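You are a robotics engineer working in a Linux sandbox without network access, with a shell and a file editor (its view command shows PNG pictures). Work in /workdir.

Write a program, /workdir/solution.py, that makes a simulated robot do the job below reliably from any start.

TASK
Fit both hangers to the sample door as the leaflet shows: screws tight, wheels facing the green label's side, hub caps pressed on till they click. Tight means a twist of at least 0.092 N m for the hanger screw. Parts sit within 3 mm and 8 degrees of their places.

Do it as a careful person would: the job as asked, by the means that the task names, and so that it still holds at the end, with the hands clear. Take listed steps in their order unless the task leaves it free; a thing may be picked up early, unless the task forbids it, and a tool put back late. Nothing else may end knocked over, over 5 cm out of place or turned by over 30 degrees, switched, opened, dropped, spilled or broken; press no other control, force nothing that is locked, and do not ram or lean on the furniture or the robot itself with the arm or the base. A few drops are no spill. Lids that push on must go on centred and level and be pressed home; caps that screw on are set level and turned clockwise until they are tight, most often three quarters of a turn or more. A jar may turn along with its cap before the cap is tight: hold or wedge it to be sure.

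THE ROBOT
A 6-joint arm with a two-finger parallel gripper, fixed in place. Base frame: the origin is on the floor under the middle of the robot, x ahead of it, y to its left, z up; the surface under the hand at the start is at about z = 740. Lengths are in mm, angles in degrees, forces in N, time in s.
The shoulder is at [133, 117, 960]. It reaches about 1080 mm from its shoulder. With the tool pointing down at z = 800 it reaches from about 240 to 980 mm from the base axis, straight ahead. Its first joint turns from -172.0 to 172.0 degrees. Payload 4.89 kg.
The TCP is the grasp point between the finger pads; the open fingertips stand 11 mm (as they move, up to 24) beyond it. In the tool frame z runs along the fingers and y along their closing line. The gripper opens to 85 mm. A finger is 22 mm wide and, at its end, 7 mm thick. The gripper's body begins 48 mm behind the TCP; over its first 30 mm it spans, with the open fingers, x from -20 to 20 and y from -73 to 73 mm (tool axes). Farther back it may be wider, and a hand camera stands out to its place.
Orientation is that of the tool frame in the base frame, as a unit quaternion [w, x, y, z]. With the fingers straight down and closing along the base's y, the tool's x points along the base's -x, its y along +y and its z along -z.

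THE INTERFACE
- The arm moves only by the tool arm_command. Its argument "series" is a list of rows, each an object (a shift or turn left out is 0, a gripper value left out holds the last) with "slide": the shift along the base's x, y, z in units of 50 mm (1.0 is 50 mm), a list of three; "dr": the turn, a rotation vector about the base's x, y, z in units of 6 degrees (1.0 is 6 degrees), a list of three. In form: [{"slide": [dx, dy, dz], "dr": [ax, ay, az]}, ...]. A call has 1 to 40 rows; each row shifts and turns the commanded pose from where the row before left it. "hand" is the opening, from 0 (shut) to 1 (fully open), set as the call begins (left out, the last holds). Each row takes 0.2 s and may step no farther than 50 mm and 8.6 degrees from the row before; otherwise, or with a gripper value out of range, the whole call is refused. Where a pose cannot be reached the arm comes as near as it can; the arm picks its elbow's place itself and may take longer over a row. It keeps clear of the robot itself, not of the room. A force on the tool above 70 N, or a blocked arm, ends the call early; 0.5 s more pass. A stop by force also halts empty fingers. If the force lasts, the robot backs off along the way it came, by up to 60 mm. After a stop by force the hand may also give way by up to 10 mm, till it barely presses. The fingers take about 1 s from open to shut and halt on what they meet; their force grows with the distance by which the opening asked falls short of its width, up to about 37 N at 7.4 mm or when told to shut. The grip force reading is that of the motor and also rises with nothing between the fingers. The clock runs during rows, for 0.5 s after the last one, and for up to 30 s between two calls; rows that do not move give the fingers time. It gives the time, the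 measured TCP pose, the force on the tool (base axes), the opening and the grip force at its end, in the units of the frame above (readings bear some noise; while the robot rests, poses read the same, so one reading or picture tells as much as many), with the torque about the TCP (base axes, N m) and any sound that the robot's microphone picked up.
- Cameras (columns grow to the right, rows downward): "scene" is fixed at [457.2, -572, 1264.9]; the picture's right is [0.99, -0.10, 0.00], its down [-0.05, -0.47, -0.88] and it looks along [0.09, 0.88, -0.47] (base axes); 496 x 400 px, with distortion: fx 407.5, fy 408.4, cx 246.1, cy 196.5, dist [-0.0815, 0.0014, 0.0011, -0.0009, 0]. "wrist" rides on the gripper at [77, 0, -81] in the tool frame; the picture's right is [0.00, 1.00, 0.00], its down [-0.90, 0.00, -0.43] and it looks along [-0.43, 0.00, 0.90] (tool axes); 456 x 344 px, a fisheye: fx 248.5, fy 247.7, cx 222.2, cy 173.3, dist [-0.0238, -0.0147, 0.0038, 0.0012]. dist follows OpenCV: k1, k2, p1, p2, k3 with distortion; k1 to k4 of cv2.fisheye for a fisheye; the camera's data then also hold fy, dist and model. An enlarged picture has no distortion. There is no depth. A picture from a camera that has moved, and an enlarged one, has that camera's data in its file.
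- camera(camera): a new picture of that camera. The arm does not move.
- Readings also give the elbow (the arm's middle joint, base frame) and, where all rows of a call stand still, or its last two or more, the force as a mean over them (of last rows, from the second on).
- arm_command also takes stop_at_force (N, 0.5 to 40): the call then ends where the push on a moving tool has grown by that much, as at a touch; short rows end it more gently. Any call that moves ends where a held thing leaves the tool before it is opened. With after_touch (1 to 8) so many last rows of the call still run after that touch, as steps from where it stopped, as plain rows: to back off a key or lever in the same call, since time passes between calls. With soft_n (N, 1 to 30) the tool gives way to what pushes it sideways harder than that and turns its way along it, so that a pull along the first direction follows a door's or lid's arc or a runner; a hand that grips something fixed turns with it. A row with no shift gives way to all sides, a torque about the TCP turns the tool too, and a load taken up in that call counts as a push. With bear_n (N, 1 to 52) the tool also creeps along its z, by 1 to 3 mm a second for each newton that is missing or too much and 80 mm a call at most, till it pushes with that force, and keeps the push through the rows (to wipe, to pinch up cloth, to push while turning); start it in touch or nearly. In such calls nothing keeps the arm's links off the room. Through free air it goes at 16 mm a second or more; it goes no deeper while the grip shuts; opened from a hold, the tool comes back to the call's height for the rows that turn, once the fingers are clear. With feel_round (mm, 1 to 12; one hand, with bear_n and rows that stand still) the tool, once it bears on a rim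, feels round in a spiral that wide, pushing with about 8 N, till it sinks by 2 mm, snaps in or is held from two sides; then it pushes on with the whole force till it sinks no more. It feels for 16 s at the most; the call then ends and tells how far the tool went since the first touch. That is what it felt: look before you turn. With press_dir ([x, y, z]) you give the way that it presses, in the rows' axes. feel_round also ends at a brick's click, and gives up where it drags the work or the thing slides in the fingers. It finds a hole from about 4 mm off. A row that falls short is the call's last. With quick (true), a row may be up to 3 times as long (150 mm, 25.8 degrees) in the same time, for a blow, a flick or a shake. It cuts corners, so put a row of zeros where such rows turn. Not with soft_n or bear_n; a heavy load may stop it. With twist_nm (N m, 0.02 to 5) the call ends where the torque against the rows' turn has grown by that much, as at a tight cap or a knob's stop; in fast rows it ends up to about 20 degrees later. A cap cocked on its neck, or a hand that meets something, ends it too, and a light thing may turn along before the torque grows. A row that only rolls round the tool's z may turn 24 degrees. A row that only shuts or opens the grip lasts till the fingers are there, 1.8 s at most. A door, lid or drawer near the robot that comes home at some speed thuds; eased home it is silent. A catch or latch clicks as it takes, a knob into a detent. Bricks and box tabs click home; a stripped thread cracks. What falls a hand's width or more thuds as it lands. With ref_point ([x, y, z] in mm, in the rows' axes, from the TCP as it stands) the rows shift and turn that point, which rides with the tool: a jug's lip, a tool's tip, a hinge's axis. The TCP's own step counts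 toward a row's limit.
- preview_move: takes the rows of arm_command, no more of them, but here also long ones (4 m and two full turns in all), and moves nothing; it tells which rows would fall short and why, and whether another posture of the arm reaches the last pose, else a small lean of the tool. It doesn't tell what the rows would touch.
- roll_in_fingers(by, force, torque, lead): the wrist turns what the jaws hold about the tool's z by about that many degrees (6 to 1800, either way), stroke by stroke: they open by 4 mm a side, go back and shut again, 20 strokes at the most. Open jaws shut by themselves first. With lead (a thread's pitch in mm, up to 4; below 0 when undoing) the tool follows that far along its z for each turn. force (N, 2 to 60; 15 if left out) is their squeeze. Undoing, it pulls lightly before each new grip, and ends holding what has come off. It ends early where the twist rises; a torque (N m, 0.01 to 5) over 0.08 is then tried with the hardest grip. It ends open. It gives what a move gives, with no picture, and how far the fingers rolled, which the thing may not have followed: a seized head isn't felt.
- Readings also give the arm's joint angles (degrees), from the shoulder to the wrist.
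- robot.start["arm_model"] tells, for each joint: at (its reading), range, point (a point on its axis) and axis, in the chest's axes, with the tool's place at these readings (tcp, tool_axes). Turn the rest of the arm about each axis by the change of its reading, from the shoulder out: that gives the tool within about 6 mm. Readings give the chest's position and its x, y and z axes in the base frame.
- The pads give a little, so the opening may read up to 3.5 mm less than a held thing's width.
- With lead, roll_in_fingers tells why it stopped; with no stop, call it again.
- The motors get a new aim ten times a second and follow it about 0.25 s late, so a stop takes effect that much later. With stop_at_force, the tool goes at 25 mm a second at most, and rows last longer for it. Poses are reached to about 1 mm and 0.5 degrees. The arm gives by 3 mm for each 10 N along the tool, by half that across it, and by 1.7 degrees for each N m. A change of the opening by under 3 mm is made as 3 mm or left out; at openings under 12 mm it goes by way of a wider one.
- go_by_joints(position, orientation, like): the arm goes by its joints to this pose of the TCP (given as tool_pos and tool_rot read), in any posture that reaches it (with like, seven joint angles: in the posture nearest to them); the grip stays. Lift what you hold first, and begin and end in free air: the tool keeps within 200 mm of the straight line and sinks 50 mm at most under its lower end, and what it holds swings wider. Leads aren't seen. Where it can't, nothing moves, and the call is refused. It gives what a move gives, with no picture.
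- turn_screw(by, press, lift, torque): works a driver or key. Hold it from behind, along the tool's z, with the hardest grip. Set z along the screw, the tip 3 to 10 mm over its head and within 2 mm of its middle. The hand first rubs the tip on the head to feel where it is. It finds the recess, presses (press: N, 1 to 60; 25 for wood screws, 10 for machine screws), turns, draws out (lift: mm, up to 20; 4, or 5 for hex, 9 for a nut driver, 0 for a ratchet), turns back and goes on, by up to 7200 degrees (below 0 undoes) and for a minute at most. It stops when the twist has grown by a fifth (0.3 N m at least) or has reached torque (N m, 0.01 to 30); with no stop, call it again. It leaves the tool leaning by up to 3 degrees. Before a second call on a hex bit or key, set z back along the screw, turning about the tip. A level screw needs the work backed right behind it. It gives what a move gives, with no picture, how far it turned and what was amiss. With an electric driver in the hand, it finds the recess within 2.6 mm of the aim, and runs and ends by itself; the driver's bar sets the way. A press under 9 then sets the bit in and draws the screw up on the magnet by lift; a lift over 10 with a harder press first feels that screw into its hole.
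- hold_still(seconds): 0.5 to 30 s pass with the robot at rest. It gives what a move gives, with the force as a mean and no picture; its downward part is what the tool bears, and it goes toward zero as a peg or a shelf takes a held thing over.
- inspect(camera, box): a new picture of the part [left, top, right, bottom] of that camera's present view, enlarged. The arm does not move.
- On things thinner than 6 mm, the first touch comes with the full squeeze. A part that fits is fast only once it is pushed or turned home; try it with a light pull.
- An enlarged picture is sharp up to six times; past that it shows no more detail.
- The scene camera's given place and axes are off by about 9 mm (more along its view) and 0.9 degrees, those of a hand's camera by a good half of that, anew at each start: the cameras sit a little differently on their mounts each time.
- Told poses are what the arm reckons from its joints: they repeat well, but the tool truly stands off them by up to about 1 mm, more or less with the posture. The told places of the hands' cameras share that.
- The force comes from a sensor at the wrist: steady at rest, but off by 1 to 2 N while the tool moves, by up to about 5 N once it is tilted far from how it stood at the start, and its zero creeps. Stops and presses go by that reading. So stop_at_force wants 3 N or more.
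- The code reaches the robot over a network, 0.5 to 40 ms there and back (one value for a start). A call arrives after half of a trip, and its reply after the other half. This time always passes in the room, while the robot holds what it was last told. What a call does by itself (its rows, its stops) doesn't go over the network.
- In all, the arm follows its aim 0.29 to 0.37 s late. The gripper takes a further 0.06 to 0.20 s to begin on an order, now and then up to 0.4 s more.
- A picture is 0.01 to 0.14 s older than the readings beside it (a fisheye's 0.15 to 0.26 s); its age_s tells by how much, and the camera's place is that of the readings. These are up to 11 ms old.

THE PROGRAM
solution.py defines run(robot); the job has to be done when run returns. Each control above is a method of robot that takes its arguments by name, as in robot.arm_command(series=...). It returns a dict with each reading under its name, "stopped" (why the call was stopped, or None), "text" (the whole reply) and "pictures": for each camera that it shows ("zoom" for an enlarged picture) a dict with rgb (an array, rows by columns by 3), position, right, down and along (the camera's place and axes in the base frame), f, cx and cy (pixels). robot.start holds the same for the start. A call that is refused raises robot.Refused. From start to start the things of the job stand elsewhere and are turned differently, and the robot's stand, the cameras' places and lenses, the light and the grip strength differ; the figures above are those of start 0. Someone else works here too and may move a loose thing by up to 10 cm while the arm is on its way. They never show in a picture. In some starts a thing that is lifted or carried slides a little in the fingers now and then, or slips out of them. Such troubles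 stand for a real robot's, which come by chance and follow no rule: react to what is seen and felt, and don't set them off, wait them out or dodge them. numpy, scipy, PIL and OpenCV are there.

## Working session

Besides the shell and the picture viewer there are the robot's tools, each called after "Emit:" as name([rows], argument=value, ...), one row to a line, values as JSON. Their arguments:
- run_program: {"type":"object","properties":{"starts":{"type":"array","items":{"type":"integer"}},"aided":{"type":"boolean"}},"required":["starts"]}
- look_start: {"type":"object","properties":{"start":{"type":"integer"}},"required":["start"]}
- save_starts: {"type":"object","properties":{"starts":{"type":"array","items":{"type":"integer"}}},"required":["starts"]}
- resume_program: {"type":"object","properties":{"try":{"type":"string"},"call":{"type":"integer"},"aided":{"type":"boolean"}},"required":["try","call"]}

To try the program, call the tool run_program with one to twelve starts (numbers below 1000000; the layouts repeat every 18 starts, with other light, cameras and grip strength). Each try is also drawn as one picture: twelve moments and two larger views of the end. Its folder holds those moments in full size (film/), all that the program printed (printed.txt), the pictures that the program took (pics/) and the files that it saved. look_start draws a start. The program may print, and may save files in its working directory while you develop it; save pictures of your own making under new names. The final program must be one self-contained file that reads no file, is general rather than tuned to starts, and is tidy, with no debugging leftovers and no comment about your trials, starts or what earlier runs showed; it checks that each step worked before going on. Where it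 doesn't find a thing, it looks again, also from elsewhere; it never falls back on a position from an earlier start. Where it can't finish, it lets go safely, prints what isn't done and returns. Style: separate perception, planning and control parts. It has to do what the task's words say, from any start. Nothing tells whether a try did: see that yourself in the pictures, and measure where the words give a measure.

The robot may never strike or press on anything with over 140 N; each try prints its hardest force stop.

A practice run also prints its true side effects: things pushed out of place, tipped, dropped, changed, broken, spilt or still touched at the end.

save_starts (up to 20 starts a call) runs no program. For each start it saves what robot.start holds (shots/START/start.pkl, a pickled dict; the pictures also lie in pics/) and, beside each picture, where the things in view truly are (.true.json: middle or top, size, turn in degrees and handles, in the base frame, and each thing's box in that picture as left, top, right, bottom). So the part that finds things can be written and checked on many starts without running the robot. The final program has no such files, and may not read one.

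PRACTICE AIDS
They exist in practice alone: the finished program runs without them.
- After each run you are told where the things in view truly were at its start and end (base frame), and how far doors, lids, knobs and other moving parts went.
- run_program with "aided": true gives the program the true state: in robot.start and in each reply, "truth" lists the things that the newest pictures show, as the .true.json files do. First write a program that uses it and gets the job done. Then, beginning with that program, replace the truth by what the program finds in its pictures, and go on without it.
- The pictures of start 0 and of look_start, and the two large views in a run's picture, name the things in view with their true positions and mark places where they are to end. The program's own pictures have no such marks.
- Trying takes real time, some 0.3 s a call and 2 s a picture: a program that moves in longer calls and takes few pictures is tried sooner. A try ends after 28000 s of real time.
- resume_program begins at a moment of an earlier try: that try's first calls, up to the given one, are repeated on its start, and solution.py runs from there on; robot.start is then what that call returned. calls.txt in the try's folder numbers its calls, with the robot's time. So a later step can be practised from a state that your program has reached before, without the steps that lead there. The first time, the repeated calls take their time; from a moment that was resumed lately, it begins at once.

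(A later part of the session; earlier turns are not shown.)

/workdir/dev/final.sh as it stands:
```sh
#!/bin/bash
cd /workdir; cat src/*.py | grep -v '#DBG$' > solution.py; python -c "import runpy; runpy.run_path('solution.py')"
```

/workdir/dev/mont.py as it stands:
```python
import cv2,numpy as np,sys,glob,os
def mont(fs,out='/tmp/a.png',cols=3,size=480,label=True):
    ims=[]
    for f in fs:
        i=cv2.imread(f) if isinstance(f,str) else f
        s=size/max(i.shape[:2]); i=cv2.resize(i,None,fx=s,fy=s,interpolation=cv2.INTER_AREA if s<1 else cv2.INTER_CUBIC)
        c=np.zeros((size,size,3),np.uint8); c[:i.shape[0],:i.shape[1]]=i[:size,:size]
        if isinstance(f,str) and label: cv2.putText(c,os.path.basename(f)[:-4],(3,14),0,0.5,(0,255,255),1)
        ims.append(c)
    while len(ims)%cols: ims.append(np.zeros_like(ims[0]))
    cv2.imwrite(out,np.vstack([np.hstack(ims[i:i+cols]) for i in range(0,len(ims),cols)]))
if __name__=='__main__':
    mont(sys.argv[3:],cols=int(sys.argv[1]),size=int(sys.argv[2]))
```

Emit:
run_program(starts=[90,91,92,93,94,95,96,97,98,99,100,101])

```text
start 90: the program ran to its end; ended at 1874 s after 1217 calls; force stops 0; side effects: none; picture: runs/053_start90/film.png
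truly, at the start (base frame, mm): hanger bracket middle [578.0, 464.0, 753.0], turned 155.0 degrees; axle post middle [796.0, 518.0, 755.0], turned 99.0 degrees; nylon wheel middle [649.0, 615.0, 745.0], turned -91.0 degrees; hanger bracket middle [592.0, 227.0, 753.0], turned -94.0 degrees; axle post middle [582.0, 323.0, 755.0], turned -138.0 degrees; nylon wheel middle [767.0, 451.0, 745.0], turned 10.0 degrees; hanger screw middle [497.0, -36.0, 743.0], turned -115.0 degrees; hanger screw middle [476.0, 311.0, 743.0], turned 75.0 degrees; hub cap middle [750.0, 223.0, 745.0], turned -22.0 degrees; hanger screw middle [550.0, -101.0, 743.0], turned 173.0 degrees; hub cap middle [841.0, 152.0, 745.0], turned 164.0 degrees; rubber door stop middle [635.0, -210.0, 750.0], turned -90.0 degrees; fittings box lid flap middle [627.0, -323.0, 741.0], turned to 0.0 degrees (shut 90.0, open 0.0); fittings box left lid wing middle [511.0, -411.0, 741.0], turned to 0.0 degrees (shut 90.0, open 0.0); screw block middle [620.0, -10.0, 750.0], turned -90.0 degrees; pull handle middle [760.0, -210.0, 750.0], turned -2.0 degrees
truly, at the end (base frame, mm): hanger bracket middle [685.0, 375.0, 855.0], turned 90.0 degrees; axle post middle [673.0, 145.0, 872.0], turned -90.0 degrees; nylon wheel middle [671.0, 145.0, 888.0], turned 90.0 degrees; hanger bracket middle [685.0, 145.0, 855.0], turned -90.0 degrees; axle post middle [673.0, 376.0, 872.0], turned -90.0 degrees; nylon wheel middle [671.0, 376.0, 889.0], turned 90.0 degrees; hanger screw middle [685.0, 173.0, 839.0], turned 42.0 degrees; hanger screw middle [685.0, 347.0, 839.0], turned -69.0 degrees; hub cap middle [660.0, 376.0, 889.0], turned -90.0 degrees; hanger screw middle [685.0, 117.0, 839.0], turned -139.0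 degrees; hanger screw middle [685.0, 403.0, 839.0], turned 43.0 degrees; hub cap middle [660.0, 145.0, 889.0], turned -90.0 degrees; screw block middle [620.0, -10.0, 750.0], turned -90.0 degrees; electric cross screwdriver middle [855.0, -30.0, 899.0], turned -73.0 degrees; way bar (green end pushed in: it drives in; red: o middle [851.0, -30.0, 848.0], slid to 5.0 (shut -5.0, open 5.0); electric cross screwdriver shaft middle [857.0, -27.0, 795.0], turned to -9012.6 degrees (shut 0.0, open 360.0)
truly, parts that move: fittings box lid flap turns from 90 (shut) to 0 (open) degrees: 0 at the start, 0 to 0 on the way, 0 at the end; fittings box left lid wing turns from 90 (shut) to 0 (open) degrees: 0 at the start, 0 to 0 on the way, 0 at the end; way bar (green end pushed in: it drives in; red: o slides from -5 (shut) to 5 (open) mm: 5 at the start, 5 to 5 on the way, 5 at the end; electric cross screwdriver shaft turns from 0 (shut) to 360 (open) degrees: -0 at the start, -9012.6 to -0 on the way, -9012.6 at the end
Setback: a move was cut short.
Setback: a move was cut short.
Setback: a bracket has been moved.
Setback: a post slipped.
Setback: a move was cut short.
Setback: a post slipped.
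Setback: a move was cut short.
Setback: a move was cut short.
Both hangers are fitted.

start 91: the program ran to its end; ended at 1691 s after 1066 calls; force stops 0; side effects: none; picture: runs/053_start91/film.png
truly, at the start (base frame, mm): hanger bracket middle [673.0, 639.0, 753.0], turned 60.0 degrees; nylon wheel middle [601.0, 457.0, 745.0], turned -41.0 degrees; hanger bracket middle [590.0, 377.0, 753.0], turned -145.0 degrees; axle post middle [502.0, 483.0, 755.0], turned 8.0 degrees; nylon wheel middle [646.0, 232.0, 745.0], turned -78.0 degrees; hanger screw middle [527.0, 242.0, 743.0], turned 82.0 degrees; hub cap middle [693.0, 329.0, 745.0], turned 100.0 degrees; hub cap middle [672.0, 281.0, 745.0], turned -19.0 degrees; screw block middle [670.0, 40.0, 750.0], turned -90.0 degrees; electric cross screwdriver middle [844.0, 138.0, 899.0], turned -86.0 degrees; way bar (green end pushed in: it drives in; red: o middle [839.0, 137.0, 848.0], slid to 5.0 (shut -5.0, open 5.0); rubber door stop middle [685.0, -160.0, 750.0], turned -90.0 degrees; tool block middle [845.0, 138.0, 775.0], turned -86.0 degrees; pull handle middle [810.0, -160.0, 750.0], turned -2.0 degrees; fittings box lid flap middle [677.0, -273.0, 741.0], turned to 0.0 degrees (shut 90.0, open 0.0)
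truly, at the end (base frame, mm): hanger bracket middle [735.0, 195.0, 855.0], turned -90.0 degrees; axle post middle [724.0, 425.0, 872.0], turned -90.0 degrees; nylon wheel middle [721.0, 425.0, 889.0], turned 90.0 degrees; hanger bracket middle [735.0, 425.0, 855.0], turned -90.0 degrees; axle post middle [724.0, 196.0, 872.0], turned -90.0 degrees; nylon wheel middle [721.0, 196.0, 888.0], turned 90.0 degrees; hanger screw middle [735.0, 453.0, 839.0], turned 83.0 degrees; hanger screw middle [735.0, 223.0, 839.0], turned 42.0 degrees; hub cap middle [710.0, 425.0, 889.0], turned -90.0 degrees; hanger screw middle [735.0, 167.0, 839.0], turned 161.0 degrees; hanger screw middle [735.0, 397.0, 839.0], turned -106.0 degrees; hub cap middle [710.0, 196.0, 889.0], turned 90.0 degrees; electric cross screwdriver middle [845.0, 136.0, 899.0], turned -86.0 degrees; way bar (green end pushed in: it drives in; red: o middle [840.0, 136.0, 848.0], slid to 5.0 (shut -5.0, open 5.0); electric cross screwdriver shaft middle [845.0, 138.0, 795.0], turned to -8955.6 degrees (shut 0.0, open 360.0); tool block middle [845.0, 138.0, 775.0], turned -86.0 degrees
truly, parts that move: way bar (green end pushed in: it drives in; red: o slides from -5 (shut) to 5 (open) mm: 5 at the start, 5 to 5 on the way, 5 at the end; fittings box lid flap turns from 90 (shut) to 0 (open) degrees: 0 at the start, 0 to 0 on the way, 0 at the end; electric cross screwdriver shaft turns from 0 (shut) to 360 (open) degrees: -0 at the start, -8955.6 to -0 on the way, -8955.6 at the end; fittings box right lid wing turns from 90 (shut) to 0 (open) degrees: 0 at the start, 0 to 0 on the way, 0 at the end; fittings box left lid wing turns from 90 (shut) to 0 (open) degrees: 0 at the start, 0 to 0 on the way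, 0 at the end; fittings box lid turns from 90 (shut) to 0 (open) degrees: 0 at the start, 0 to 0 on the way, 0 at the end; fittings box left back ear turns from 90 (shut) to 0 (open) degrees: 0 at the start, 0 to 0 on the way, 0 at the end; fittings box back wall turns from 90 (shut) to 0 (open) degrees: -0 at the start, -0 to -0 on the way, -0 at the end
Setback: a screw has been moved.
Setback: a screw has been moved.
Setback: a screw has been moved.
Both hangers are fitted.

start 92: the program ran to its end; ended at 1398 s after 975 calls; force stops 0; side effects: none; picture: runs/053_start92/film.png
truly, at the start (base frame, mm): hanger bracket middle [555.0, 429.0, 753.0], turned 4.0 degrees; axle post middle [670.0, 418.0, 755.0], turned 43.0 degrees; nylon wheel middle [405.0, -31.0, 745.0], turned 131.0 degrees; hanger bracket middle [620.0, 513.0, 753.0], turned -60.0 degrees; axle post middle [509.0, 154.0, 755.0], turned 47.0 degrees; hanger screw middle [384.0, 55.0, 743.0], turned 45.0 degrees; hanger screw middle [409.0, 87.0, 743.0], turned 139.0 degrees; hub cap middle [513.0, 31.0, 745.0], turned -68.0 degrees; hanger screw middle [449.0, 111.0, 744.0], turned -75.0 degrees; hub cap middle [376.0, 253.0, 745.0], turned -39.0 degrees; screw block middle [520.0, -60.0, 750.0], turned -90.0 degrees
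truly, at the end (base frame, mm): hanger bracket middle [585.0, 325.0, 855.0], turned 90.0 degrees; axle post middle [574.0, 325.0, 872.0], turned -90.0 degrees; nylon wheel middle [571.0, 95.0, 888.0], turned 90.0 degrees; hanger bracket middle [585.0, 95.0, 855.0], turned 90.0 degrees; axle post middle [574.0, 95.0, 872.0], turned -90.0 degrees; nylon wheel middle [571.0, 325.0, 888.0], turned -90.0 degrees; hanger screw middle [585.0, 67.0, 839.0], turned -107.0 degrees; hanger screw middle [585.0, 123.0, 839.0], turned 40.0 degrees; hub cap middle [560.0, 95.0, 889.0], turned 90.0 degrees; hanger screw middle [585.0, 297.0, 839.0], turned -118.0 degrees; hanger screw middle [585.0, 353.0, 839.0], turned 71.0 degrees; hub cap middle [560.0, 325.0, 889.0], turned -90.0 degrees; electric cross screwdriver middle [750.0, -74.0, 899.0], turned -106.0 degrees; screw block middle [520.0, -60.0, 750.0], turned -90.0 degrees; way bar (green end pushed in: it drives in; red: o middle [745.0, -73.0, 848.0], slid to 5.0 (shut -5.0, open 5.0); electric cross screwdriver shaft middle [750.0, -76.0, 795.0], turned to -8950.8 degrees (shut 0.0, open 360.0)
truly, parts that move: way bar (green end pushed in: it drives in; red: o slides from -5 (shut) to 5 (open) mm: 5 at the start, 5 to 5 on the way, 5 at the end; electric cross screwdriver shaft turns from 0 (shut) to 360 (open) degrees: -0 at the start, -8950.8 to -0 on the way, -8950.8 at the end
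Setback: a bracket has been moved.
Both hangers are fitted.

start 93: the program ran to its end; ended at 1292 s after 845 calls; force stops 0; side effects: none; picture: runs/053_start93/film.png
truly, at the start (base frame, mm): hanger bracket middle [832.0, 405.0, 753.0], turned -67.0 degrees; axle post middle [581.0, 395.0, 755.0], turned 73.0 degrees; nylon wheel middle [736.0, 505.0, 745.0], turned -74.0 degrees; hanger bracket middle [646.0, 269.0, 753.0], turned 80.0 degrees; axle post middle [682.0, 557.0, 755.0], turned 96.0 degrees; nylon wheel middle [564.0, 47.0, 745.0], turned 156.0 degrees; hanger screw middle [567.0, 201.0, 743.0], turned -174.0 degrees; hanger screw middle [590.0, 143.0, 743.0], turned 70.0 degrees; hub cap middle [517.0, 135.0, 745.0], turned 73.0 degrees; hanger screw middle [610.0, 34.0, 743.0], turned 123.0 degrees; hub cap middle [646.0, 382.0, 745.0], turned -36.0 degrees
truly, at the end (base frame, mm): hanger bracket middle [735.0, 375.0, 855.0], turned -90.0 degrees; axle post middle [724.0, 375.0, 872.0], turned -90.0 degrees; nylon wheel middle [721.0, 375.0, 889.0], turned 90.0 degrees; hanger bracket middle [735.0, 145.0, 855.0], turned 90.0 degrees; axle post middle [724.0, 145.0, 872.0], turned -90.0 degrees; nylon wheel middle [721.0, 145.0, 889.0], turned 90.0 degrees; hanger screw middle [735.0, 347.0, 839.0], turned -100.0 degrees; hanger screw middle [735.0, 173.0, 839.0], turned 70.0 degrees; hub cap middle [710.0, 145.0, 889.0], turned 90.0 degrees; hanger screw middle [735.0, 117.0, 839.0], turned -157.0 degrees; hanger screw middle [735.0, 403.0, 839.0], turned 42.0 degrees; hub cap middle [710.0, 375.0, 889.0], turned 90.0 degrees; electric cross screwdriver middle [809.0, 31.0, 899.0], turned -119.0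 degrees; way bar (green end pushed in: it drives in; red: o middle [805.0, 32.0, 848.0], slid to 5.0 (shut -5.0, open 5.0); tool block middle [809.0, 29.0, 775.0], turned -119.0 degrees; screw block middle [670.0, -10.0, 750.0], turned -90.0 degrees
truly, parts that move: way bar (green end pushed in: it drives in; red: o slides from -5 (shut) to 5 (open) mm: 5 at the start, 5 to 5 on the way, 5 at the end; electric cross screwdriver shaft turns from 0 (shut) to 360 (open) degrees: -0 at the start, -8907.6 to -0 on the way, -8907.6 at the end
Both hangers are fitted.

start 94: the program ran to its end; ended at 1594 s after 999 calls; force stops 0; side effects: none; picture: runs/053_start94/film.png
truly, at the start (base frame, mm): hanger bracket middle [590.0, 541.0, 753.0], turned 106.0 degrees; axle post middle [761.0, 619.0, 755.0], turned 131.0 degrees; nylon wheel middle [581.0, 390.0, 745.0], turned 76.0 degrees; hanger bracket middle [595.0, 662.0, 753.0], turned 77.0 degrees; axle post middle [734.0, 713.0, 755.0], turned -119.0 degrees; nylon wheel middle [544.0, 295.0, 745.0], turned -4.0 degrees; hanger screw middle [480.0, 284.0, 743.0], turned 63.0 degrees; hanger screw middle [473.0, 327.0, 743.0], turned -113.0 degrees; hub cap middle [522.0, 201.0, 745.0], turned -86.0 degrees; hanger screw middle [590.0, 12.0, 743.0], turned -128.0 degrees; hanger screw middle [589.0, 281.0, 744.0], turned -97.0 degrees; hub cap middle [501.0, 111.0, 745.0], turned -163.0 degrees; electric cross screwdriver middle [731.0, 109.0, 899.0], turned -69.0 degrees; way bar (green end pushed in: it drives in; red: o middle [726.0, 107.0, 848.0], slid to 5.0 (shut -5.0, open 5.0); tool block middle [732.0, 109.0, 775.0], turned -69.0 degrees; screw block middle [620.0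, 140.0, 750.0], turned -90.0 degrees
truly, at the end (base frame, mm): hanger bracket middle [685.0, 525.0, 855.0], turned -90.0 degrees; axle post middle [673.0, 525.0, 872.0], turned -90.0 degrees; nylon wheel middle [671.0, 525.0, 889.0], turned -89.0 degrees; hanger bracket middle [685.0, 295.0, 855.0], turned 90.0 degrees; axle post middle [673.0, 295.0, 872.0], turned -90.0 degrees; nylon wheel middle [671.0, 295.0, 889.0], turned -89.0 degrees; hanger screw middle [685.0, 323.0, 839.0], turned 72.0 degrees; hanger screw middle [685.0, 497.0, 839.0], turned 176.0 degrees; hub cap middle [660.0, 525.0, 889.0], turned -90.0 degrees; hanger screw middle [685.0, 267.0, 839.0], turned -126.0 degrees; hanger screw middle [685.0, 553.0, 839.0], turned 105.0 degrees; hub cap middle [660.0, 295.0, 889.0], turned 90.0 degrees; electric cross screwdriver middle [731.0, 111.0, 899.0], turned -70.0 degrees; way bar (green end pushed in: it drives in; red: o middle [727.0, 108.0, 848.0], slid to 5.0 (shut -5.0, open 5.0); electric cross screwdriver shaft middle [732.0, 109.0, 795.0], turned to -9000.4 degrees (shut 0.0, open 360.0); screw block middle [620.0, 140.0, 750.0], turned -90.0 degrees
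truly, parts that move: way bar (green end pushed in: it drives in; red: o slides from -5 (shut) to 5 (open) mm: 5 at the start, 5 to 5 on the way, 5 at the end; electric cross screwdriver shaft turns from 0 (shut) to 360 (open) degrees: -0 at the start, -9000.4 to -0 on the way, -9000.4 at the end; fittings box lid flap turns from 90 (shut) to 0 (open) degrees: 0 at the start, 0 to 0 on the way, 0 at the end
Both hangers are fitted.

start 95: the program ran to its end; ended at 1798 s after 1114 calls; force stops 0; side effects: none; picture: runs/053_start95/film.png
truly, at the start (base frame, mm): hanger bracket middle [945.0, -264.0, 753.0], turned -26.0 degrees; axle post middle [654.0, -238.0, 755.0], turned 2.0 degrees; nylon wheel middle [696.0, -442.0, 745.0], turned 26.0 degrees; hanger bracket middle [859.0, -327.0, 753.0], turned -16.0 degrees; axle post middle [768.0, 2.0, 755.0], turned -130.0 degrees; nylon wheel middle [737.0, -85.0, 745.0], turned 68.0 degrees; hanger screw middle [507.0, -230.0, 743.0], turned 136.0 degrees; hanger screw middle [476.0, -387.0, 743.0], turned 84.0 degrees; hub cap middle [445.0, -448.0, 745.0], turned 107.0 degrees; hub cap middle [787.0, -141.0, 745.0], turned -62.0 degrees; electric cross screwdriver middle [604.0, -529.0, 899.0], turned -133.0 degrees; way bar (green end pushed in: it drives in; red: o middle [601.0, -526.0, 848.0], slid to 5.0 (shut -5.0, open 5.0); screw block middle [537.0, -410.0, 750.0], turned -135.0 degrees; electric cross screwdriver shaft middle [605.0, -530.0, 795.0], turned to -0.0 degrees (shut 0.0, open 360.0); tool block middle [605.0, -530.0, 775.0], turned -133.0 degrees; rubber door stop middle [407.0, -562.0, 750.0], turned -135.0 degrees
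truly, at the end (base frame, mm): hanger bracket middle [693.0, -347.0, 855.0], turned 45.0 degrees; axle post middle [685.0, -338.0, 872.0], turned -135.0 degrees; nylon wheel middle [683.0, -336.0, 888.0], turned 45.0 degrees; hanger bracket middle [856.0, -184.0, 855.0], turned 45.0 degrees; axle post middle [848.0, -176.0, 872.0], turned -135.0 degrees; nylon wheel middle [846.0, -174.0, 888.0], turned 45.0 degrees; hanger screw middle [713.0, -327.0, 839.0], turned 24.0 degrees; hanger screw middle [673.0, -366.0, 839.0], turned 175.0 degrees; hub cap middle [676.0, -329.0, 889.0], turned 45.0 degrees; hanger screw middle [836.0, -204.0, 839.0], turned -155.0 degrees; hanger screw middle [875.0, -164.0, 839.0], turned 56.0 degrees; hub cap middle [838.0, -166.0, 889.0], turned 45.0 degrees; electric cross screwdriver middle [605.0, -528.0, 899.0], turned -133.0 degrees; way bar (green end pushed in: it drives in; red: o middle [601.0, -525.0, 848.0], slid to 5.0 (shut -5.0, open 5.0); screw block middle [537.0, -410.0, 750.0], turned -135.0 degrees; electric cross screwdriver shaft middle [604.0, -529.0, 795.0], turned to -12500.4 degrees (shut 0.0, open 360.0)
truly, parts that move: way bar (green end pushed in: it drives in; red: o slides from -5 (shut) to 5 (open) mm: 5 at the start, 5 to 5 on the way, 5 at the end; electric cross screwdriver shaft turns from 0 (shut) to 360 (open) degrees: -0 at the start, -12500.4 to -0 on the way, -12500.4 at the end
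Setback: the fingers missed a bracket.
Setback: a screw slid in the fingers.
Setback: the left bracket's right screw did not get tight.
Setback: the left bracket's right screw did not get tight.
Setback: a move was cut short.
Both hangers are fitted.

start 96: the program ran to its end; ended at 1556 s after 984 calls; force stops 0; side effects: none; picture: runs/053_start96/film.png
truly, at the start (base frame, mm): hanger bracket middle [710.0, 556.0, 753.0], turned 180.0 degrees; axle post middle [459.0, 494.0, 755.0], turned -27.0 degrees; nylon wheel middle [611.0, 611.0, 745.0], turned -48.0 degrees; hanger bracket middle [616.0, 705.0, 753.0], turned 135.0 degrees; axle post middle [693.0, 392.0, 755.0], turned -146.0 degrees; nylon wheel middle [477.0, 112.0, 745.0], turned 180.0 degrees; hanger screw middle [483.0, 322.0, 743.0], turned -123.0 degrees; hanger screw middle [479.0, 229.0, 743.0], turned 42.0 degrees; hanger screw middle [542.0, 270.0, 743.0], turned 33.0 degrees; hub cap middle [522.0, 53.0, 745.0], turned 163.0 degrees; electric cross screwdriver middle [755.0, 130.0, 899.0], turned -90.0 degrees; way bar (green end pushed in: it drives in; red: o middle [750.0, 130.0, 848.0], slid to 5.0 (shut -5.0, open 5.0); rubber door stop middle [585.0, -110.0, 750.0], turned -90.0 degrees; screw block middle [570.0, 90.0, 750.0], turned -90.0 degrees; pull handle middle [710.0, -110.0, 750.0], turned -2.0 degrees; tool block middle [756.0, 130.0, 775.0], turned -90.0 degrees
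truly, at the end (base frame, mm): hanger bracket middle [635.0, 475.0, 855.0], turned -90.0 degrees; axle post middle [624.0, 245.0, 872.0], turned -90.0 degrees; nylon wheel middle [621.0, 475.0, 889.0], turned 90.0 degrees; hanger bracket middle [635.0, 245.0, 855.0], turned 90.0 degrees; axle post middle [624.0, 475.0, 872.0], turned -90.0 degrees; nylon wheel middle [621.0, 245.0, 888.0], turned -59.0 degrees; hanger screw middle [635.0, 503.0, 839.0], turned 41.0 degrees; hanger screw middle [635.0, 217.0, 839.0], turned -110.0 degrees; hub cap middle [610.0, 475.0, 889.0], turned -90.0 degrees; hanger screw middle [635.0, 273.0, 839.0], turned 40.0 degrees; hanger screw middle [635.0, 447.0, 839.0], turned -111.0 degrees; hub cap middle [610.0, 245.0, 889.0], turned 90.0 degrees; electric cross screwdriver middle [754.0, 127.0, 899.0], turned -89.0 degrees; way bar (green end pushed in: it drives in; red: o middle [750.0, 128.0, 848.0], slid to 5.0 (shut -5.0, open 5.0); electric cross screwdriver shaft middle [755.0, 130.0, 795.0], turned to -8888.4 degrees (shut 0.0, open 360.0); screw block middle [570.0, 90.0, 750.0], turned -90.0 degrees
truly, parts that move: way bar (green end pushed in: it drives in; red: o slides from -5 (shut) to 5 (open) mm: 5 at the start, 5 to 5 on the way, 5 at the end; electric cross screwdriver shaft turns from 0 (shut) to 360 (open) degrees: -0 at the start, -8888.4 to -0 on the way, -8888.4 at the end; fittings box lid flap turns from 90 (shut) to 0 (open) degrees: 0 at the start, 0 to 0 on the way, 0 at the end; fittings box right lid wing turns from 90 (shut) to 0 (open) degrees: 0 at the start, 0 to 0 on the way, 0 at the end; fittings box left lid wing turns from 90 (shut) to 0 (open) degrees: 0 at the start, 0 to 0 on the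 way, 0 at the end; fittings box left back ear turns from 90 (shut) to 0 (open) degrees: 0 at the start, 0 to 0 on the way, 0 at the end; fittings box lid turns from 90 (shut) to 0 (open) degrees: 0 at the start, 0 to 0 on the way, 0 at the end
Setback: a bracket slipped.
Both hangers are fitted.

start 97: the program ran to its end; ended at 1550 s after 985 calls; force stops 0; side effects: none; picture: runs/053_start97/film.png
truly, at the start (base frame, mm): hanger bracket middle [511.0, 450.0, 753.0], turned 84.0 degrees; axle post middle [577.0, 502.0, 755.0], turned 154.0 degrees; nylon wheel middle [462.0, 224.0, 745.0], turned -77.0 degrees; hanger bracket middle [660.0, 638.0, 753.0], turned 66.0 degrees; axle post middle [456.0, 526.0, 755.0], turned 95.0 degrees; nylon wheel middle [546.0, 205.0, 745.0], turned -108.0 degrees; hub cap middle [445.0, 481.0, 745.0], turned -174.0 degrees; hanger screw middle [485.0, 106.0, 743.0], turned 130.0 degrees; hub cap middle [626.0, -91.0, 745.0], turned 33.0 degrees
truly, at the end (base frame, mm): hanger bracket middle [635.0, 425.0, 855.0], turned 90.0 degrees; axle post middle [624.0, 425.0, 872.0], turned -90.0 degrees; nylon wheel middle [621.0, 195.0, 888.0], turned -90.0 degrees; hanger bracket middle [635.0, 195.0, 855.0], turned -90.0 degrees; axle post middle [623.0, 195.0, 872.0], turned -90.0 degrees; nylon wheel middle [621.0, 425.0, 889.0], turned 91.0 degrees; hanger screw middle [635.0, 167.0, 839.0], turned -36.0 degrees; hanger screw middle [635.0, 397.0, 839.0], turned -96.0 degrees; hub cap middle [610.0, 425.0, 889.0], turned 90.0 degrees; hanger screw middle [635.0, 453.0, 839.0], turned 71.0 degrees; hanger screw middle [635.0, 223.0, 839.0], turned 44.0 degrees; hub cap middle [609.0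, 195.0, 889.0], turned 90.0 degrees; electric cross screwdriver middle [708.0, 30.0, 899.0], turned -54.0 degrees; way bar (green end pushed in: it drives in; red: o middle [705.0, 27.0, 848.0], slid to 5.0 (shut -5.0, open 5.0); electric cross screwdriver shaft middle [711.0, 30.0, 795.0], turned to -8976.5 degrees (shut 0.0, open 360.0); screw block middle [570.0, 40.0, 750.0], turned -90.0 degrees
truly, parts that move: way bar (green end pushed in: it drives in; red: o slides from -5 (shut) to 5 (open) mm: 5 at the start, 5 to 5 on the way, 5 at the end; electric cross screwdriver shaft turns from 0 (shut) to 360 (open) degrees: -0 at the start, -8976.5 to -0 on the way, -8976.5 at the end; fittings box lid flap turns from 90 (shut) to 0 (open) degrees: 0 at the start, 0 to 0 on the way, 0 at the end; fittings box lid turns from 90 (shut) to 0 (open) degrees: 0 at the start, 0 to 0 on the way, 0 at the end; fittings box right lid wing turns from 90 (shut) to 0 (open) degrees: 0 at the start, 0 to 0 on the way, 0 at the end; fittings box left lid wing turns from 90 (shut) to 0 (open) degrees: 0 at the start, 0 to 0 on the way, 0 at the end
Setback: the fingers missed a screw.
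Both hangers are fitted.

start 98: the program ran to its end; ended at 1657 s after 1050 calls; force stops 0; side effects: none; picture: runs/053_start98/film.png
truly, at the start (base frame, mm): hanger bracket middle [450.0, 670.0, 753.0], turned -17.0 degrees; axle post middle [508.0, 597.0, 755.0], turned -60.0 degrees; nylon wheel middle [571.0, 363.0, 745.0], turned -82.0 degrees; hanger bracket middle [519.0, 442.0, 753.0], turned 18.0 degrees; axle post middle [583.0, 559.0, 755.0], turned 99.0 degrees; nylon wheel middle [710.0, 308.0, 745.0], turned 126.0 degrees; hanger screw middle [576.0, 319.0, 743.0], turned 139.0 degrees; hanger screw middle [508.0, 263.0, 743.0], turned 145.0 degrees; hub cap middle [591.0, 431.0, 745.0], turned -53.0 degrees; hanger screw middle [521.0, 387.0, 743.0], turned 61.0 degrees; hanger screw middle [486.0, 331.0, 743.0], turned -152.0 degrees; hub cap middle [417.0, 326.0, 745.0], turned 108.0 degrees; electric cross screwdriver middle [652.0, 16.0, 899.0], turned -84.0 degrees; way bar (green end pushed in: it drives in; red: o middle [647.0, 16.0, 848.0], slid to 5.0 (shut -5.0, open 5.0); tool block middle [653.0, 16.0, 775.0], turned -84.0 degrees; screw block middle [570.0, 90.0, 750.0], turned -90.0 degrees
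truly, at the end (base frame, mm): hanger bracket middle [635.0, 245.0, 855.0], turned -90.0 degrees; axle post middle [624.0, 245.0, 872.0], turned -90.0 degrees; nylon wheel middle [621.0, 474.0, 888.0], turned 90.0 degrees; hanger bracket middle [635.0, 475.0, 855.0], turned 90.0 degrees; axle post middle [624.0, 474.0, 872.0], turned -90.0 degrees; nylon wheel middle [621.0, 245.0, 888.0], turned 90.0 degrees; hanger screw middle [635.0, 447.0, 839.0], turned -110.0 degrees; hanger screw middle [635.0, 273.0, 839.0], turned 157.0 degrees; hub cap middle [610.0, 474.0, 889.0], turned 90.0 degrees; hanger screw middle [635.0, 503.0, 839.0], turned 116.0 degrees; hanger screw middle [635.0, 217.0, 839.0], turned 144.0 degrees; hub cap middle [610.0, 245.0, 889.0], turned 90.0 degrees; electric cross screwdriver middle [654.0, 14.0, 899.0], turned -84.0 degrees; way bar (green end pushed in: it drives in; red: o middle [648.0, 15.0, 849.0], slid to 5.0 (shut -5.0, open 5.0); screw block middle [570.0, 90.0, 750.0], turned -90.0 degrees; electric cross screwdriver shaft middle [652.0, 17.0, 795.0], turned to -9120.6 degrees (shut 0.0, open 360.0)
truly, parts that move: way bar (green end pushed in: it drives in; red: o slides from -5 (shut) to 5 (open) mm: 5 at the start, 5 to 5 on the way, 5 at the end; electric cross screwdriver shaft turns from 0 (shut) to 360 (open) degrees: -0 at the start, -9120.6 to -0 on the way, -9120.6 at the end
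Setback: a move was cut short.
Setback: a move was cut short.
Setback: a move was cut short.
Both hangers are fitted.

start 99: the program ran to its end; ended at 1401 s after 871 calls; force stops 0; side effects: none; picture: runs/053_start99/film.png
truly, at the start (base frame, mm): hanger bracket middle [676.0, 556.0, 753.0], turned -5.0 degrees; axle post middle [587.0, 666.0, 755.0], turned 27.0 degrees; nylon wheel middle [698.0, 408.0, 745.0], turned 15.0 degrees; hanger bracket middle [538.0, 383.0, 753.0], turned 30.0 degrees; axle post middle [603.0, 245.0, 755.0], turned -47.0 degrees; nylon wheel middle [642.0, 333.0, 745.0], turned -104.0 degrees; hanger screw middle [625.0, 163.0, 743.0], turned -102.0 degrees; hub cap middle [784.0, 150.0, 745.0], turned 41.0 degrees; hanger screw middle [523.0, 187.0, 743.0], turned 137.0 degrees; hanger screw middle [595.0, 68.0, 743.0], turned -175.0 degrees; hub cap middle [554.0, 119.0, 745.0], turned -59.0 degrees
truly, at the end (base frame, mm): hanger bracket middle [736.0, 475.0, 855.0], turned 90.0 degrees; axle post middle [724.0, 476.0, 872.0], turned -90.0 degrees; nylon wheel middle [721.0, 476.0, 889.0], turned -89.0 degrees; hanger bracket middle [735.0, 245.0, 855.0], turned -90.0 degrees; axle post middle [724.0, 245.0, 872.0], turned -90.0 degrees; nylon wheel middle [721.0, 245.0, 888.0], turned 90.0 degrees; hanger screw middle [735.0, 503.0, 839.0], turned 73.0 degrees; hanger screw middle [735.0, 447.0, 839.0], turned -155.0 degrees; hub cap middle [710.0, 476.0, 889.0], turned 90.0 degrees; hanger screw middle [735.0, 273.0, 839.0], turned 70.0 degrees; hanger screw middle [735.0, 217.0, 839.0], turned -124.0 degrees; hub cap middle [710.0, 245.0, 889.0], turned -90.0 degrees; electric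 cross screwdriver middle [771.0, 45.0, 899.0], turned -87.0 degrees; way bar (green end pushed in: it drives in; red: o middle [767.0, 45.0, 848.0], slid to 5.0 (shut -5.0, open 5.0); screw block middle [670.0, 90.0, 750.0], turned -90.0 degrees; electric cross screwdriver shaft middle [773.0, 45.0, 795.0], turned to -8915.7 degrees (shut 0.0, open 360.0)
truly, parts that move: way bar (green end pushed in: it drives in; red: o slides from -5 (shut) to 5 (open) mm: 5 at the start, 5 to 5 on the way, 5 at the end; electric cross screwdriver shaft turns from 0 (shut) to 360 (open) degrees: -0 at the start, -8915.7 to -0 on the way, -8915.7 at the end
Both hangers are fitted.

start 100: the program ran to its end; ended at 1821 s after 1233 calls; force stops 0; side effects: none; picture: runs/053_start100/film.png
truly, at the start (base frame, mm): hanger bracket middle [513.0, 770.0, 753.0], turned 54.0 degrees; nylon wheel middle [523.0, 453.0, 745.0], turned 68.0 degrees; hanger bracket middle [405.0, 429.0, 753.0], turned 107.0 degrees; axle post middle [441.0, 581.0, 755.0], turned -8.0 degrees; nylon wheel middle [427.0, 235.0, 745.0], turned 0.0 degrees; hanger screw middle [467.0, 440.0, 743.0], turned 69.0 degrees; hanger screw middle [473.0, 218.0, 743.0], turned 142.0 degrees; hanger screw middle [447.0, 138.0, 743.0], turned 152.0 degrees; hanger screw middle [472.0, 364.0, 743.0], turned -117.0 degrees; hub cap middle [531.0, 360.0, 745.0], turned 108.0 degrees; electric cross screwdriver middle [710.0, 169.0, 899.0], turned -74.0 degrees; rubber door stop middle [535.0, -60.0, 750.0], turned -90.0 degrees; way bar (green end pushed in: it drives in; red: o middle [705.0, 168.0, 848.0], slid to 5.0 (shut -5.0, open 5.0); pull handle middle [660.0, -60.0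, 750.0], turned -2.0 degrees; screw block middle [520.0, 140.0, 750.0], turned -90.0 degrees; fittings box lid flap middle [527.0, -173.0, 741.0], turned to 0.0 degrees (shut 90.0, open 0.0)
truly, at the end (base frame, mm): hanger bracket middle [585.0, 295.0, 855.0], turned 90.0 degrees; axle post middle [574.0, 525.0, 872.0], turned -90.0 degrees; nylon wheel middle [571.0, 525.0, 889.0], turned -90.0 degrees; hanger bracket middle [585.0, 525.0, 855.0], turned -90.0 degrees; axle post middle [574.0, 295.0, 872.0], turned -90.0 degrees; nylon wheel middle [571.0, 295.0, 888.0], turned -90.0 degrees; hanger screw middle [585.0, 553.0, 839.0], turned 75.0 degrees; hanger screw middle [585.0, 323.0, 839.0], turned -141.0 degrees; hub cap middle [560.0, 525.0, 889.0], turned 90.0 degrees; hanger screw middle [585.0, 267.0, 839.0], turned -148.0 degrees; hanger screw middle [585.0, 497.0, 839.0], turned -137.0 degrees; hub cap middle [560.0, 295.0, 889.0], turned 90.0 degrees; electric cross screwdriver middle [708.0, 166.0, 899.0], turned -73.0 degrees; way bar (green end pushed in: it drives in; red: o middle [704.0, 166.0, 848.0], slid to 5.0 (shut -5.0, open 5.0); screw block middle [520.0, 140.0, 750.0], turned -90.0 degrees; electric cross screwdriver shaft middle [710.0, 169.0, 795.0], turned to -8933.7 degrees (shut 0.0, open 360.0)
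truly, parts that move: way bar (green end pushed in: it drives in; red: o slides from -5 (shut) to 5 (open) mm: 5 at the start, 5 to 5 on the way, 5 at the end; fittings box lid flap turns from 90 (shut) to 0 (open) degrees: 0 at the start, 0 to 0 on the way, 0 at the end; electric cross screwdriver shaft turns from 0 (shut) to 360 (open) degrees: -0 at the start, -8933.7 to -0 on the way, -8933.7 at the end; fittings box left lid wing turns from 90 (shut) to 0 (open) degrees: 0 at the start, 0 to 0 on the way, 0 at the end; fittings box lid turns from 90 (shut) to 0 (open) degrees: 0 at the start, 0 to 0 on the way, 0 at the end
Setback: a move was cut short.
Setback: a move was cut short.
Setback: a move was cut short.
Setback: a move was cut short.
Setback: the right cap is not in its place.
Both hangers are fitted.

start 101: the program ran to its end; ended at 1543 s after 970 calls; force stops 0; side effects: none; picture: runs/053_start101/film.png
truly, at the start (base frame, mm): hanger bracket middle [540.0, 364.0, 753.0], turned 100.0 degrees; axle post middle [568.0, 296.0, 755.0], turned -89.0 degrees; nylon wheel middle [498.0, 533.0, 745.0], turned -114.0 degrees; hanger bracket middle [750.0, 686.0, 753.0], turned 125.0 degrees; axle post middle [589.0, 644.0, 755.0], turned -126.0 degrees; nylon wheel middle [818.0, 509.0, 745.0], turned -17.0 degrees; hanger screw middle [638.0, 9.0, 743.0], turned -33.0 degrees; hanger screw middle [497.0, 174.0, 743.0], turned 129.0 degrees; hub cap middle [812.0, 372.0, 745.0], turned 97.0 degrees; hanger screw middle [514.0, 46.0, 743.0], turned -136.0 degrees; hub cap middle [500.0, 283.0, 745.0], turned 67.0 degrees
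truly, at the end (base frame, mm): hanger bracket middle [685.0, 475.0, 855.0], turned -90.0 degrees; axle post middle [673.0, 245.0, 872.0], turned -90.0 degrees; nylon wheel middle [671.0, 245.0, 888.0], turned 90.0 degrees; hanger bracket middle [685.0, 245.0, 855.0], turned 90.0 degrees; axle post middle [673.0, 475.0, 872.0], turned -90.0 degrees; nylon wheel middle [671.0, 475.0, 888.0], turned -90.0 degrees; hanger screw middle [685.0, 273.0, 839.0], turned 68.0 degrees; hanger screw middle [685.0, 503.0, 839.0], turned 85.0 degrees; hub cap middle [660.0, 475.0, 889.0], turned -90.0 degrees; hanger screw middle [685.0, 217.0, 839.0], turned -152.0 degrees; hanger screw middle [685.0, 447.0, 839.0], turned -110.0 degrees; hub cap middle [660.0, 246.0, 889.0], turned 90.0 degrees; electric cross screwdriver middle [762.0, 154.0, 899.0], turned -83.0 degrees; way bar (green end pushed in: it drives in; red: o middle [757.0, 154.0, 848.0], slid to 5.0 (shut -5.0, open 5.0); electric cross screwdriver shaft middle [761.0, 156.0, 795.0], turned to -8978.8 degrees (shut 0.0, open 360.0); tool block middle [761.0, 157.0, 775.0], turned -83.0 degrees
truly, parts that move: way bar (green end pushed in: it drives in; red: o slides from -5 (shut) to 5 (open) mm: 5 at the start, 5 to 5 on the way, 5 at the end; electric cross screwdriver shaft turns from 0 (shut) to 360 (open) degrees: -0 at the start, -8978.8 to -0 on the way, -8978.8 at the end; fittings box lid flap turns from 90 (shut) to 0 (open) degrees: 0 at the start, 0 to 0 on the way, 0 at the end
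Setback: a screw has been moved.
Both hangers are fitted.
```

```bash
cd /workdir; for s in 90 91 92 93 94 95 96 97 98 99 100 101; do f=runs/053_start$s/log.txt; echo "$s twist: $(grep -oP 'twist \K[0-9.]+' $f | cut -c1-4 | tr '\n' ' ') snaps: $(grep -c "pressed.*snap" $f)/$(grep -c pressed $f) left: $(grep -c 'left the tool' $f) cut: $(grep -c 'SETBACK a move was cut' $f)"; done; echo; grep -E "driven|twist|SETBACK|check left bracket's right" runs/053_start95/log.txt | cut -c1-190; echo; grep -B7 "SETBACK the right cap" runs/053_start100/log.txt | cut -c1-170; echo; grep -B2 "SETBACK a screw has" runs/053_start91/log.txt | cut -c1-170
```

```text
90 twist: 0.38 0.39 0.34 0.43  snaps: 2/2 left: 12 cut: 5
91 twist: 0.42 0.37 0.36 0.38  snaps: 2/2 left: 0 cut: 0
92 twist: 0.41 0.37 0.36 0.41  snaps: 2/2 left: 0 cut: 0
93 twist: 0.38 0.43 0.38 0.37  snaps: 2/2 left: 0 cut: 0
94 twist: 0.4 0.4 0.42 0.37  snaps: 2/2 left: 0 cut: 0
95 twist: 0.37 0.36 0.41 0.36  snaps: 2/2 left: 2 cut: 1
96 twist: 0.35 0.33 0.36 0.42  snaps: 2/2 left: 1 cut: 0
97 twist: 0.38 0.2 0.39 0.21  snaps: 2/2 left: 0 cut: 0
98 twist: 0.42 0.42 0.42 0.4  snaps: 2/2 left: 6 cut: 3
99 twist: 0.33 0.37 0.39 0.4  snaps: 2/2 left: 0 cut: 0
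100 twist: 0.35 0.34 0.35 0.35  snaps: 2/2 left: 8 cut: 4
101 twist: 0.36 0.36 0.38 0.39  snaps: 2/2 left: 0 cut: 0

[118] SETBACK the fingers missed a bracket None [] at [ 115. -123.  -19.]
[399] check left bracket's right screw 0.72 short [-0.16] [ 0.2   0.2  -0.16] [-0.02  0.03  0.  ]
[481] SETBACK a screw slid in the fingers None [] at [-297.  125.  -26.]
[564]    ! turn_screw the twist has grown ['heard: click']
[564] driven 21.6 the twist has grown ['heard: click'] [ -0.54   2.08 -21.55] [-0.36 -0.05  1.58] lean 0.0
[566] twist 0.37 1 [-0.14, -0.16, 0.14]
[576]    ! turn_screw the twist has grown ['heard: click']
[576] driven 16.2 the twist has grown ['heard: click'] [ -0.12   1.16 -16.22] [-0.11  0.02  1.36] lean 0.0
[578] SETBACK the left bracket's right screw did not get tight None ['heard: click'] at [ 86.  -1. 249.]
[605] check left bracket's right screw 0.74 short [-11.78] [  0.08   0.06 -11.8 ] [-0.12  0.28  0.  ]
[625] driven 17.7 the bit has found no recess [] [ -2.39   0.43 -17.74] [ 0.9  -0.86  0.42] lean 0.0
[627] SETBACK the left bracket's right screw did not get tight None [] at [ 87.   5. 249.]
[643] check left bracket's right screw 0.74 short [-12.] [  0.19   0.18 -12.04] [-0.36  0.43 -0.  ]
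[663]    ! turn_screw the twist has grown ['heard: click, click']
[663] driven 21.3 the twist has grown ['heard: click, click'] [ -1.51  -0.16 -21.34] [ 0.21 -0.15  2.51] lean 0.0
[665] twist 0.36 1 [-0.17, -0.22, 0.13]
[674]    ! turn_screw the twist has grown ['heard: click']
[674] driven 21.3 the twist has grown ['heard: click'] [ -0.82  -0.01 -21.26] [0.15 0.07 0.63] lean 0.0
[676] twist 0.41 1 [-0.18, -0.19, 0.14]
[685]    ! turn_screw the twist has grown ['heard: click']
[685] driven 21.2 the twist has grown ['heard: click'] [ -0.84  -1.08 -21.19] [0.4  0.1  1.21] lean 0.0
[687] twist 0.36 1 [-0.11, -0.13, 0.13]
[881] SETBACK a move was cut short stopped in row 5: the held thing left the tool; the commanded pose is now the measured one ['heard: thud'] at [-12.  72.  76.]

[1050] SETBACK a move was cut short stopped in row 30: the held thing left the tool; the commanded pose is now the measured one ['heard: snap', 'heard: thud'] at [-116.  
[1050] ==== fit the right wheel
[1056] check right wheel 0.65 short [1.77] [-1.35 -0.03  0.12] [-0.01 -1.36 -0.41]
[1056] ==== fit the right cap
[1060] check right cap 0.12 short [] [-4.82  0.04 -0.06] [-0.    0.6   0.06]
[1064] check right cap 0.22 short [] [-1.99  0.07  0.06] [ 0.   -0.96  0.22]
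[1068] check right cap 0.18 short [] [-1.92 -0.16 -0.06] [-0.   -0.35 -0.17]
[1068] SETBACK the right cap is not in its place None ['heard: snap', 'heard: thud'] at [-173.   12.  135.]

[227] rough 66 {'lean': 0, 'az': 90, 'camup': True, 'w': 10.0, 'op': 22.0, 'cost': 0.6} shoves 0
[234] last look [1.12 0.46 0.  ] 0.0 [ 0.22 82.68]
[234] SETBACK a screw has been moved None [] at [ 14. -57. -26.]
--
[355] holds screw [  4. 145. -98.] 6 {'lean': 52, 'az': -88, 'camup': True, 'w': 9.2, 'op': 21.2, 'cost': 1.3} staging None
[360] last look [-2.81  2.4   0.  ] -4.0 [ 0.01 82.5 ]
[360] SETBACK a screw has been moved None [] at [-14. 144. -27.]
--
[503] rough 64 {'lean': 0, 'az': 90, 'camup': True, 'w': 10.0, 'op': 22.0, 'cost': 0.6} shoves 0
[510] last look [1.34 0.07 0.  ] 0.0 [ 0.22 81.8 ]
[510] SETBACK a screw has been moved None [] at [ 17. -59. -27.]
```

```bash
cd /workdir && awk -F'[][]' '$2>=196 && $2<=560' runs/053_start91/log.txt | grep -E "====|astray|holds|rough|last look|SETBACK|examined|lie " | cut -c1-150 | head -48; python dev/mont.py 3 420 runs/053_start91/o0227.jpg runs/053_start91/o0234.jpg runs/053_start91/o0510.jpg
```

```text
[217] ==== fit the left bracket's left screw
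[222] examined [778. 337. 740.] []
[227] lie screw [(1, 0.31), (33, 0.51)]
[227] holds screw [ 15. -58. -92.] 0 [] staging None
[227] rough 66 {'lean': 0, 'az': 90, 'camup': True, 'w': 10.0, 'op': 22.0, 'cost': 0.6} shoves 0
[234] last look [1.12 0.46 0.  ] 0.0 [ 0.22 82.68]
[234] SETBACK a screw has been moved None [] at [ 14. -57. -26.]
[234] ==== fit the left bracket's left screw
[243] lie screw [(64, 0.64), (4, 0.32)]
[243] holds screw [-68. 208. -98.] 4 {'lean': 12, 'az': -157, 'camup': True, 'w': 9.2, 'op': 21.2, 'cost': 6.9} staging ({'lean': 45, 'az': 23, 'camup
[248] last look [-0.33  0.66  0.  ] 0.1 [ 0.52 82.56]
[277] lie screw [(58, 0.61), (10, 0.36)]
[277] holds screw [  4. 146. -98.] 6 {'lean': 52, 'az': 88, 'camup': True, 'w': 9.2, 'op': 21.2, 'cost': 1.3} staging None
[282] last look [0.83 0.17 0.  ] 1.4 [ 0.56 82.94]
[312] ==== fit the left bracket's right screw
[321] lie screw [(68, 0.63), (2, 0.31)]
[321] holds screw [-187.  100.  -98.] 0 [] staging ({'lean': 45, 'az': -176, 'camup': False, 'w': 9.2, 'op': 21.2, 'cost': 2.2}, [589.88, 307.97, 744.
[326] last look [0.31 0.18 0.  ] 0.1 [ 0.7  85.05]
[355] lie screw [(60, 0.61), (-8, 0.25)]
[355] holds screw [  4. 145. -98.] 6 {'lean': 52, 'az': -88, 'camup': True, 'w': 9.2, 'op': 21.2, 'cost': 1.3} staging None
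[360] last look [-2.81  2.4   0.  ] -4.0 [ 0.01 82.5 ]
[360] SETBACK a screw has been moved None [] at [-14. 144. -27.]
[360] ==== fit the left bracket's right screw
[369] lie screw [(58, 0.59), (0, 0.3)]
[369] holds screw [-228.  159.  -98.] 6 {'lean': 52, 'az': -59, 'camup': True, 'w': 9.2, 'op': 21.2, 'cost': 1.3} staging None
[374] last look [0.92 0.34 0.  ] 1.3 [ 0.59 82.97]
[409] ==== fit the right bracket's left screw
[418] lie screw [(67, 0.63), (-5, 0.27)]
[418] holds screw [-286. -110.  -98.] 2 {'lean': 12, 'az': -13, 'camup': True, 'w': 9.2, 'op': 21.2, 'cost': 7.4} staging ({'lean': 24, 'az': -13, 'ca
[423] last look [0.73 0.53 0.  ] 0.6 [ 0.56 84.94]
[456] lie screw [(59, 0.59), (1, 0.3)]
[456] holds screw [-395.  105.  -98.] 6 {'lean': 52, 'az': 4, 'camup': True, 'w': 9.2, 'op': 21.2, 'cost': 1.3} staging None
[461] last look [ 0.48 -0.67  0.  ] -4.0 [ 0.61 82.59]
[492] ==== fit the right bracket's right screw
[497] examined [663. 381. 740.] [('screw', [663., 382.])]
[498] examined [773. 341. 740.] []
[503] lie screw [(5, 0.33), (44, 0.59)]
[503] holds screw [ 16. -58. -92.] 0 [] staging None
[503] rough 64 {'lean': 0, 'az': 90, 'camup': True, 'w': 10.0, 'op': 22.0, 'cost': 0.6} shoves 0
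[510] last look [1.34 0.07 0.  ] 0.0 [ 0.22 81.8 ]
[510] SETBACK a screw has been moved None [] at [ 17. -59. -27.]
[510] ==== fit the right bracket's right screw
[515] examined [485. 333. 740.] []
[520] lie screw [(59, 0.61), (9, 0.35)]
[520] holds screw [ 73.  72. -98.] 2 {'lean': 52, 'az': -106, 'camup': True, 'w': 9.2, 'op': 21.2, 'cost': 2.2} staging None
[526] last look [0.63 0.07 0.  ] 0.1 [ 0.64 82.97]
[556] ==== tighten the left bracket's left screw[ WARN:0@0.010] global loadsave.cpp:275 findDecoder imread_('runs/053_start91/o0227.jpg'): can't open/read file: check file path/integrity
Traceback (most recent call last):
  File "/workdir/dev/mont.py", line 13, in <module>
    mont(sys.argv[3:],cols=int(sys.argv[1]),size=int(sys.argv[2]))
    ~~~~^^^^^^^^^^^^^^^^^^^^^^^^^^^^^^^^^^^^^^^^^^^^^^^^^^^^^^^^^^
  File "/workdir/dev/mont.py", line 6, in mont
    s=size/max(i.shape[:2]); i=cv2.resize(i,None,fx=s,fy=s,interpolation=cv2.INTER_AREA if s<1 else cv2.INTER_CUBIC)
               ^^^^^^^
AttributeError: 'NoneType' object has no attribute 'shape'
```

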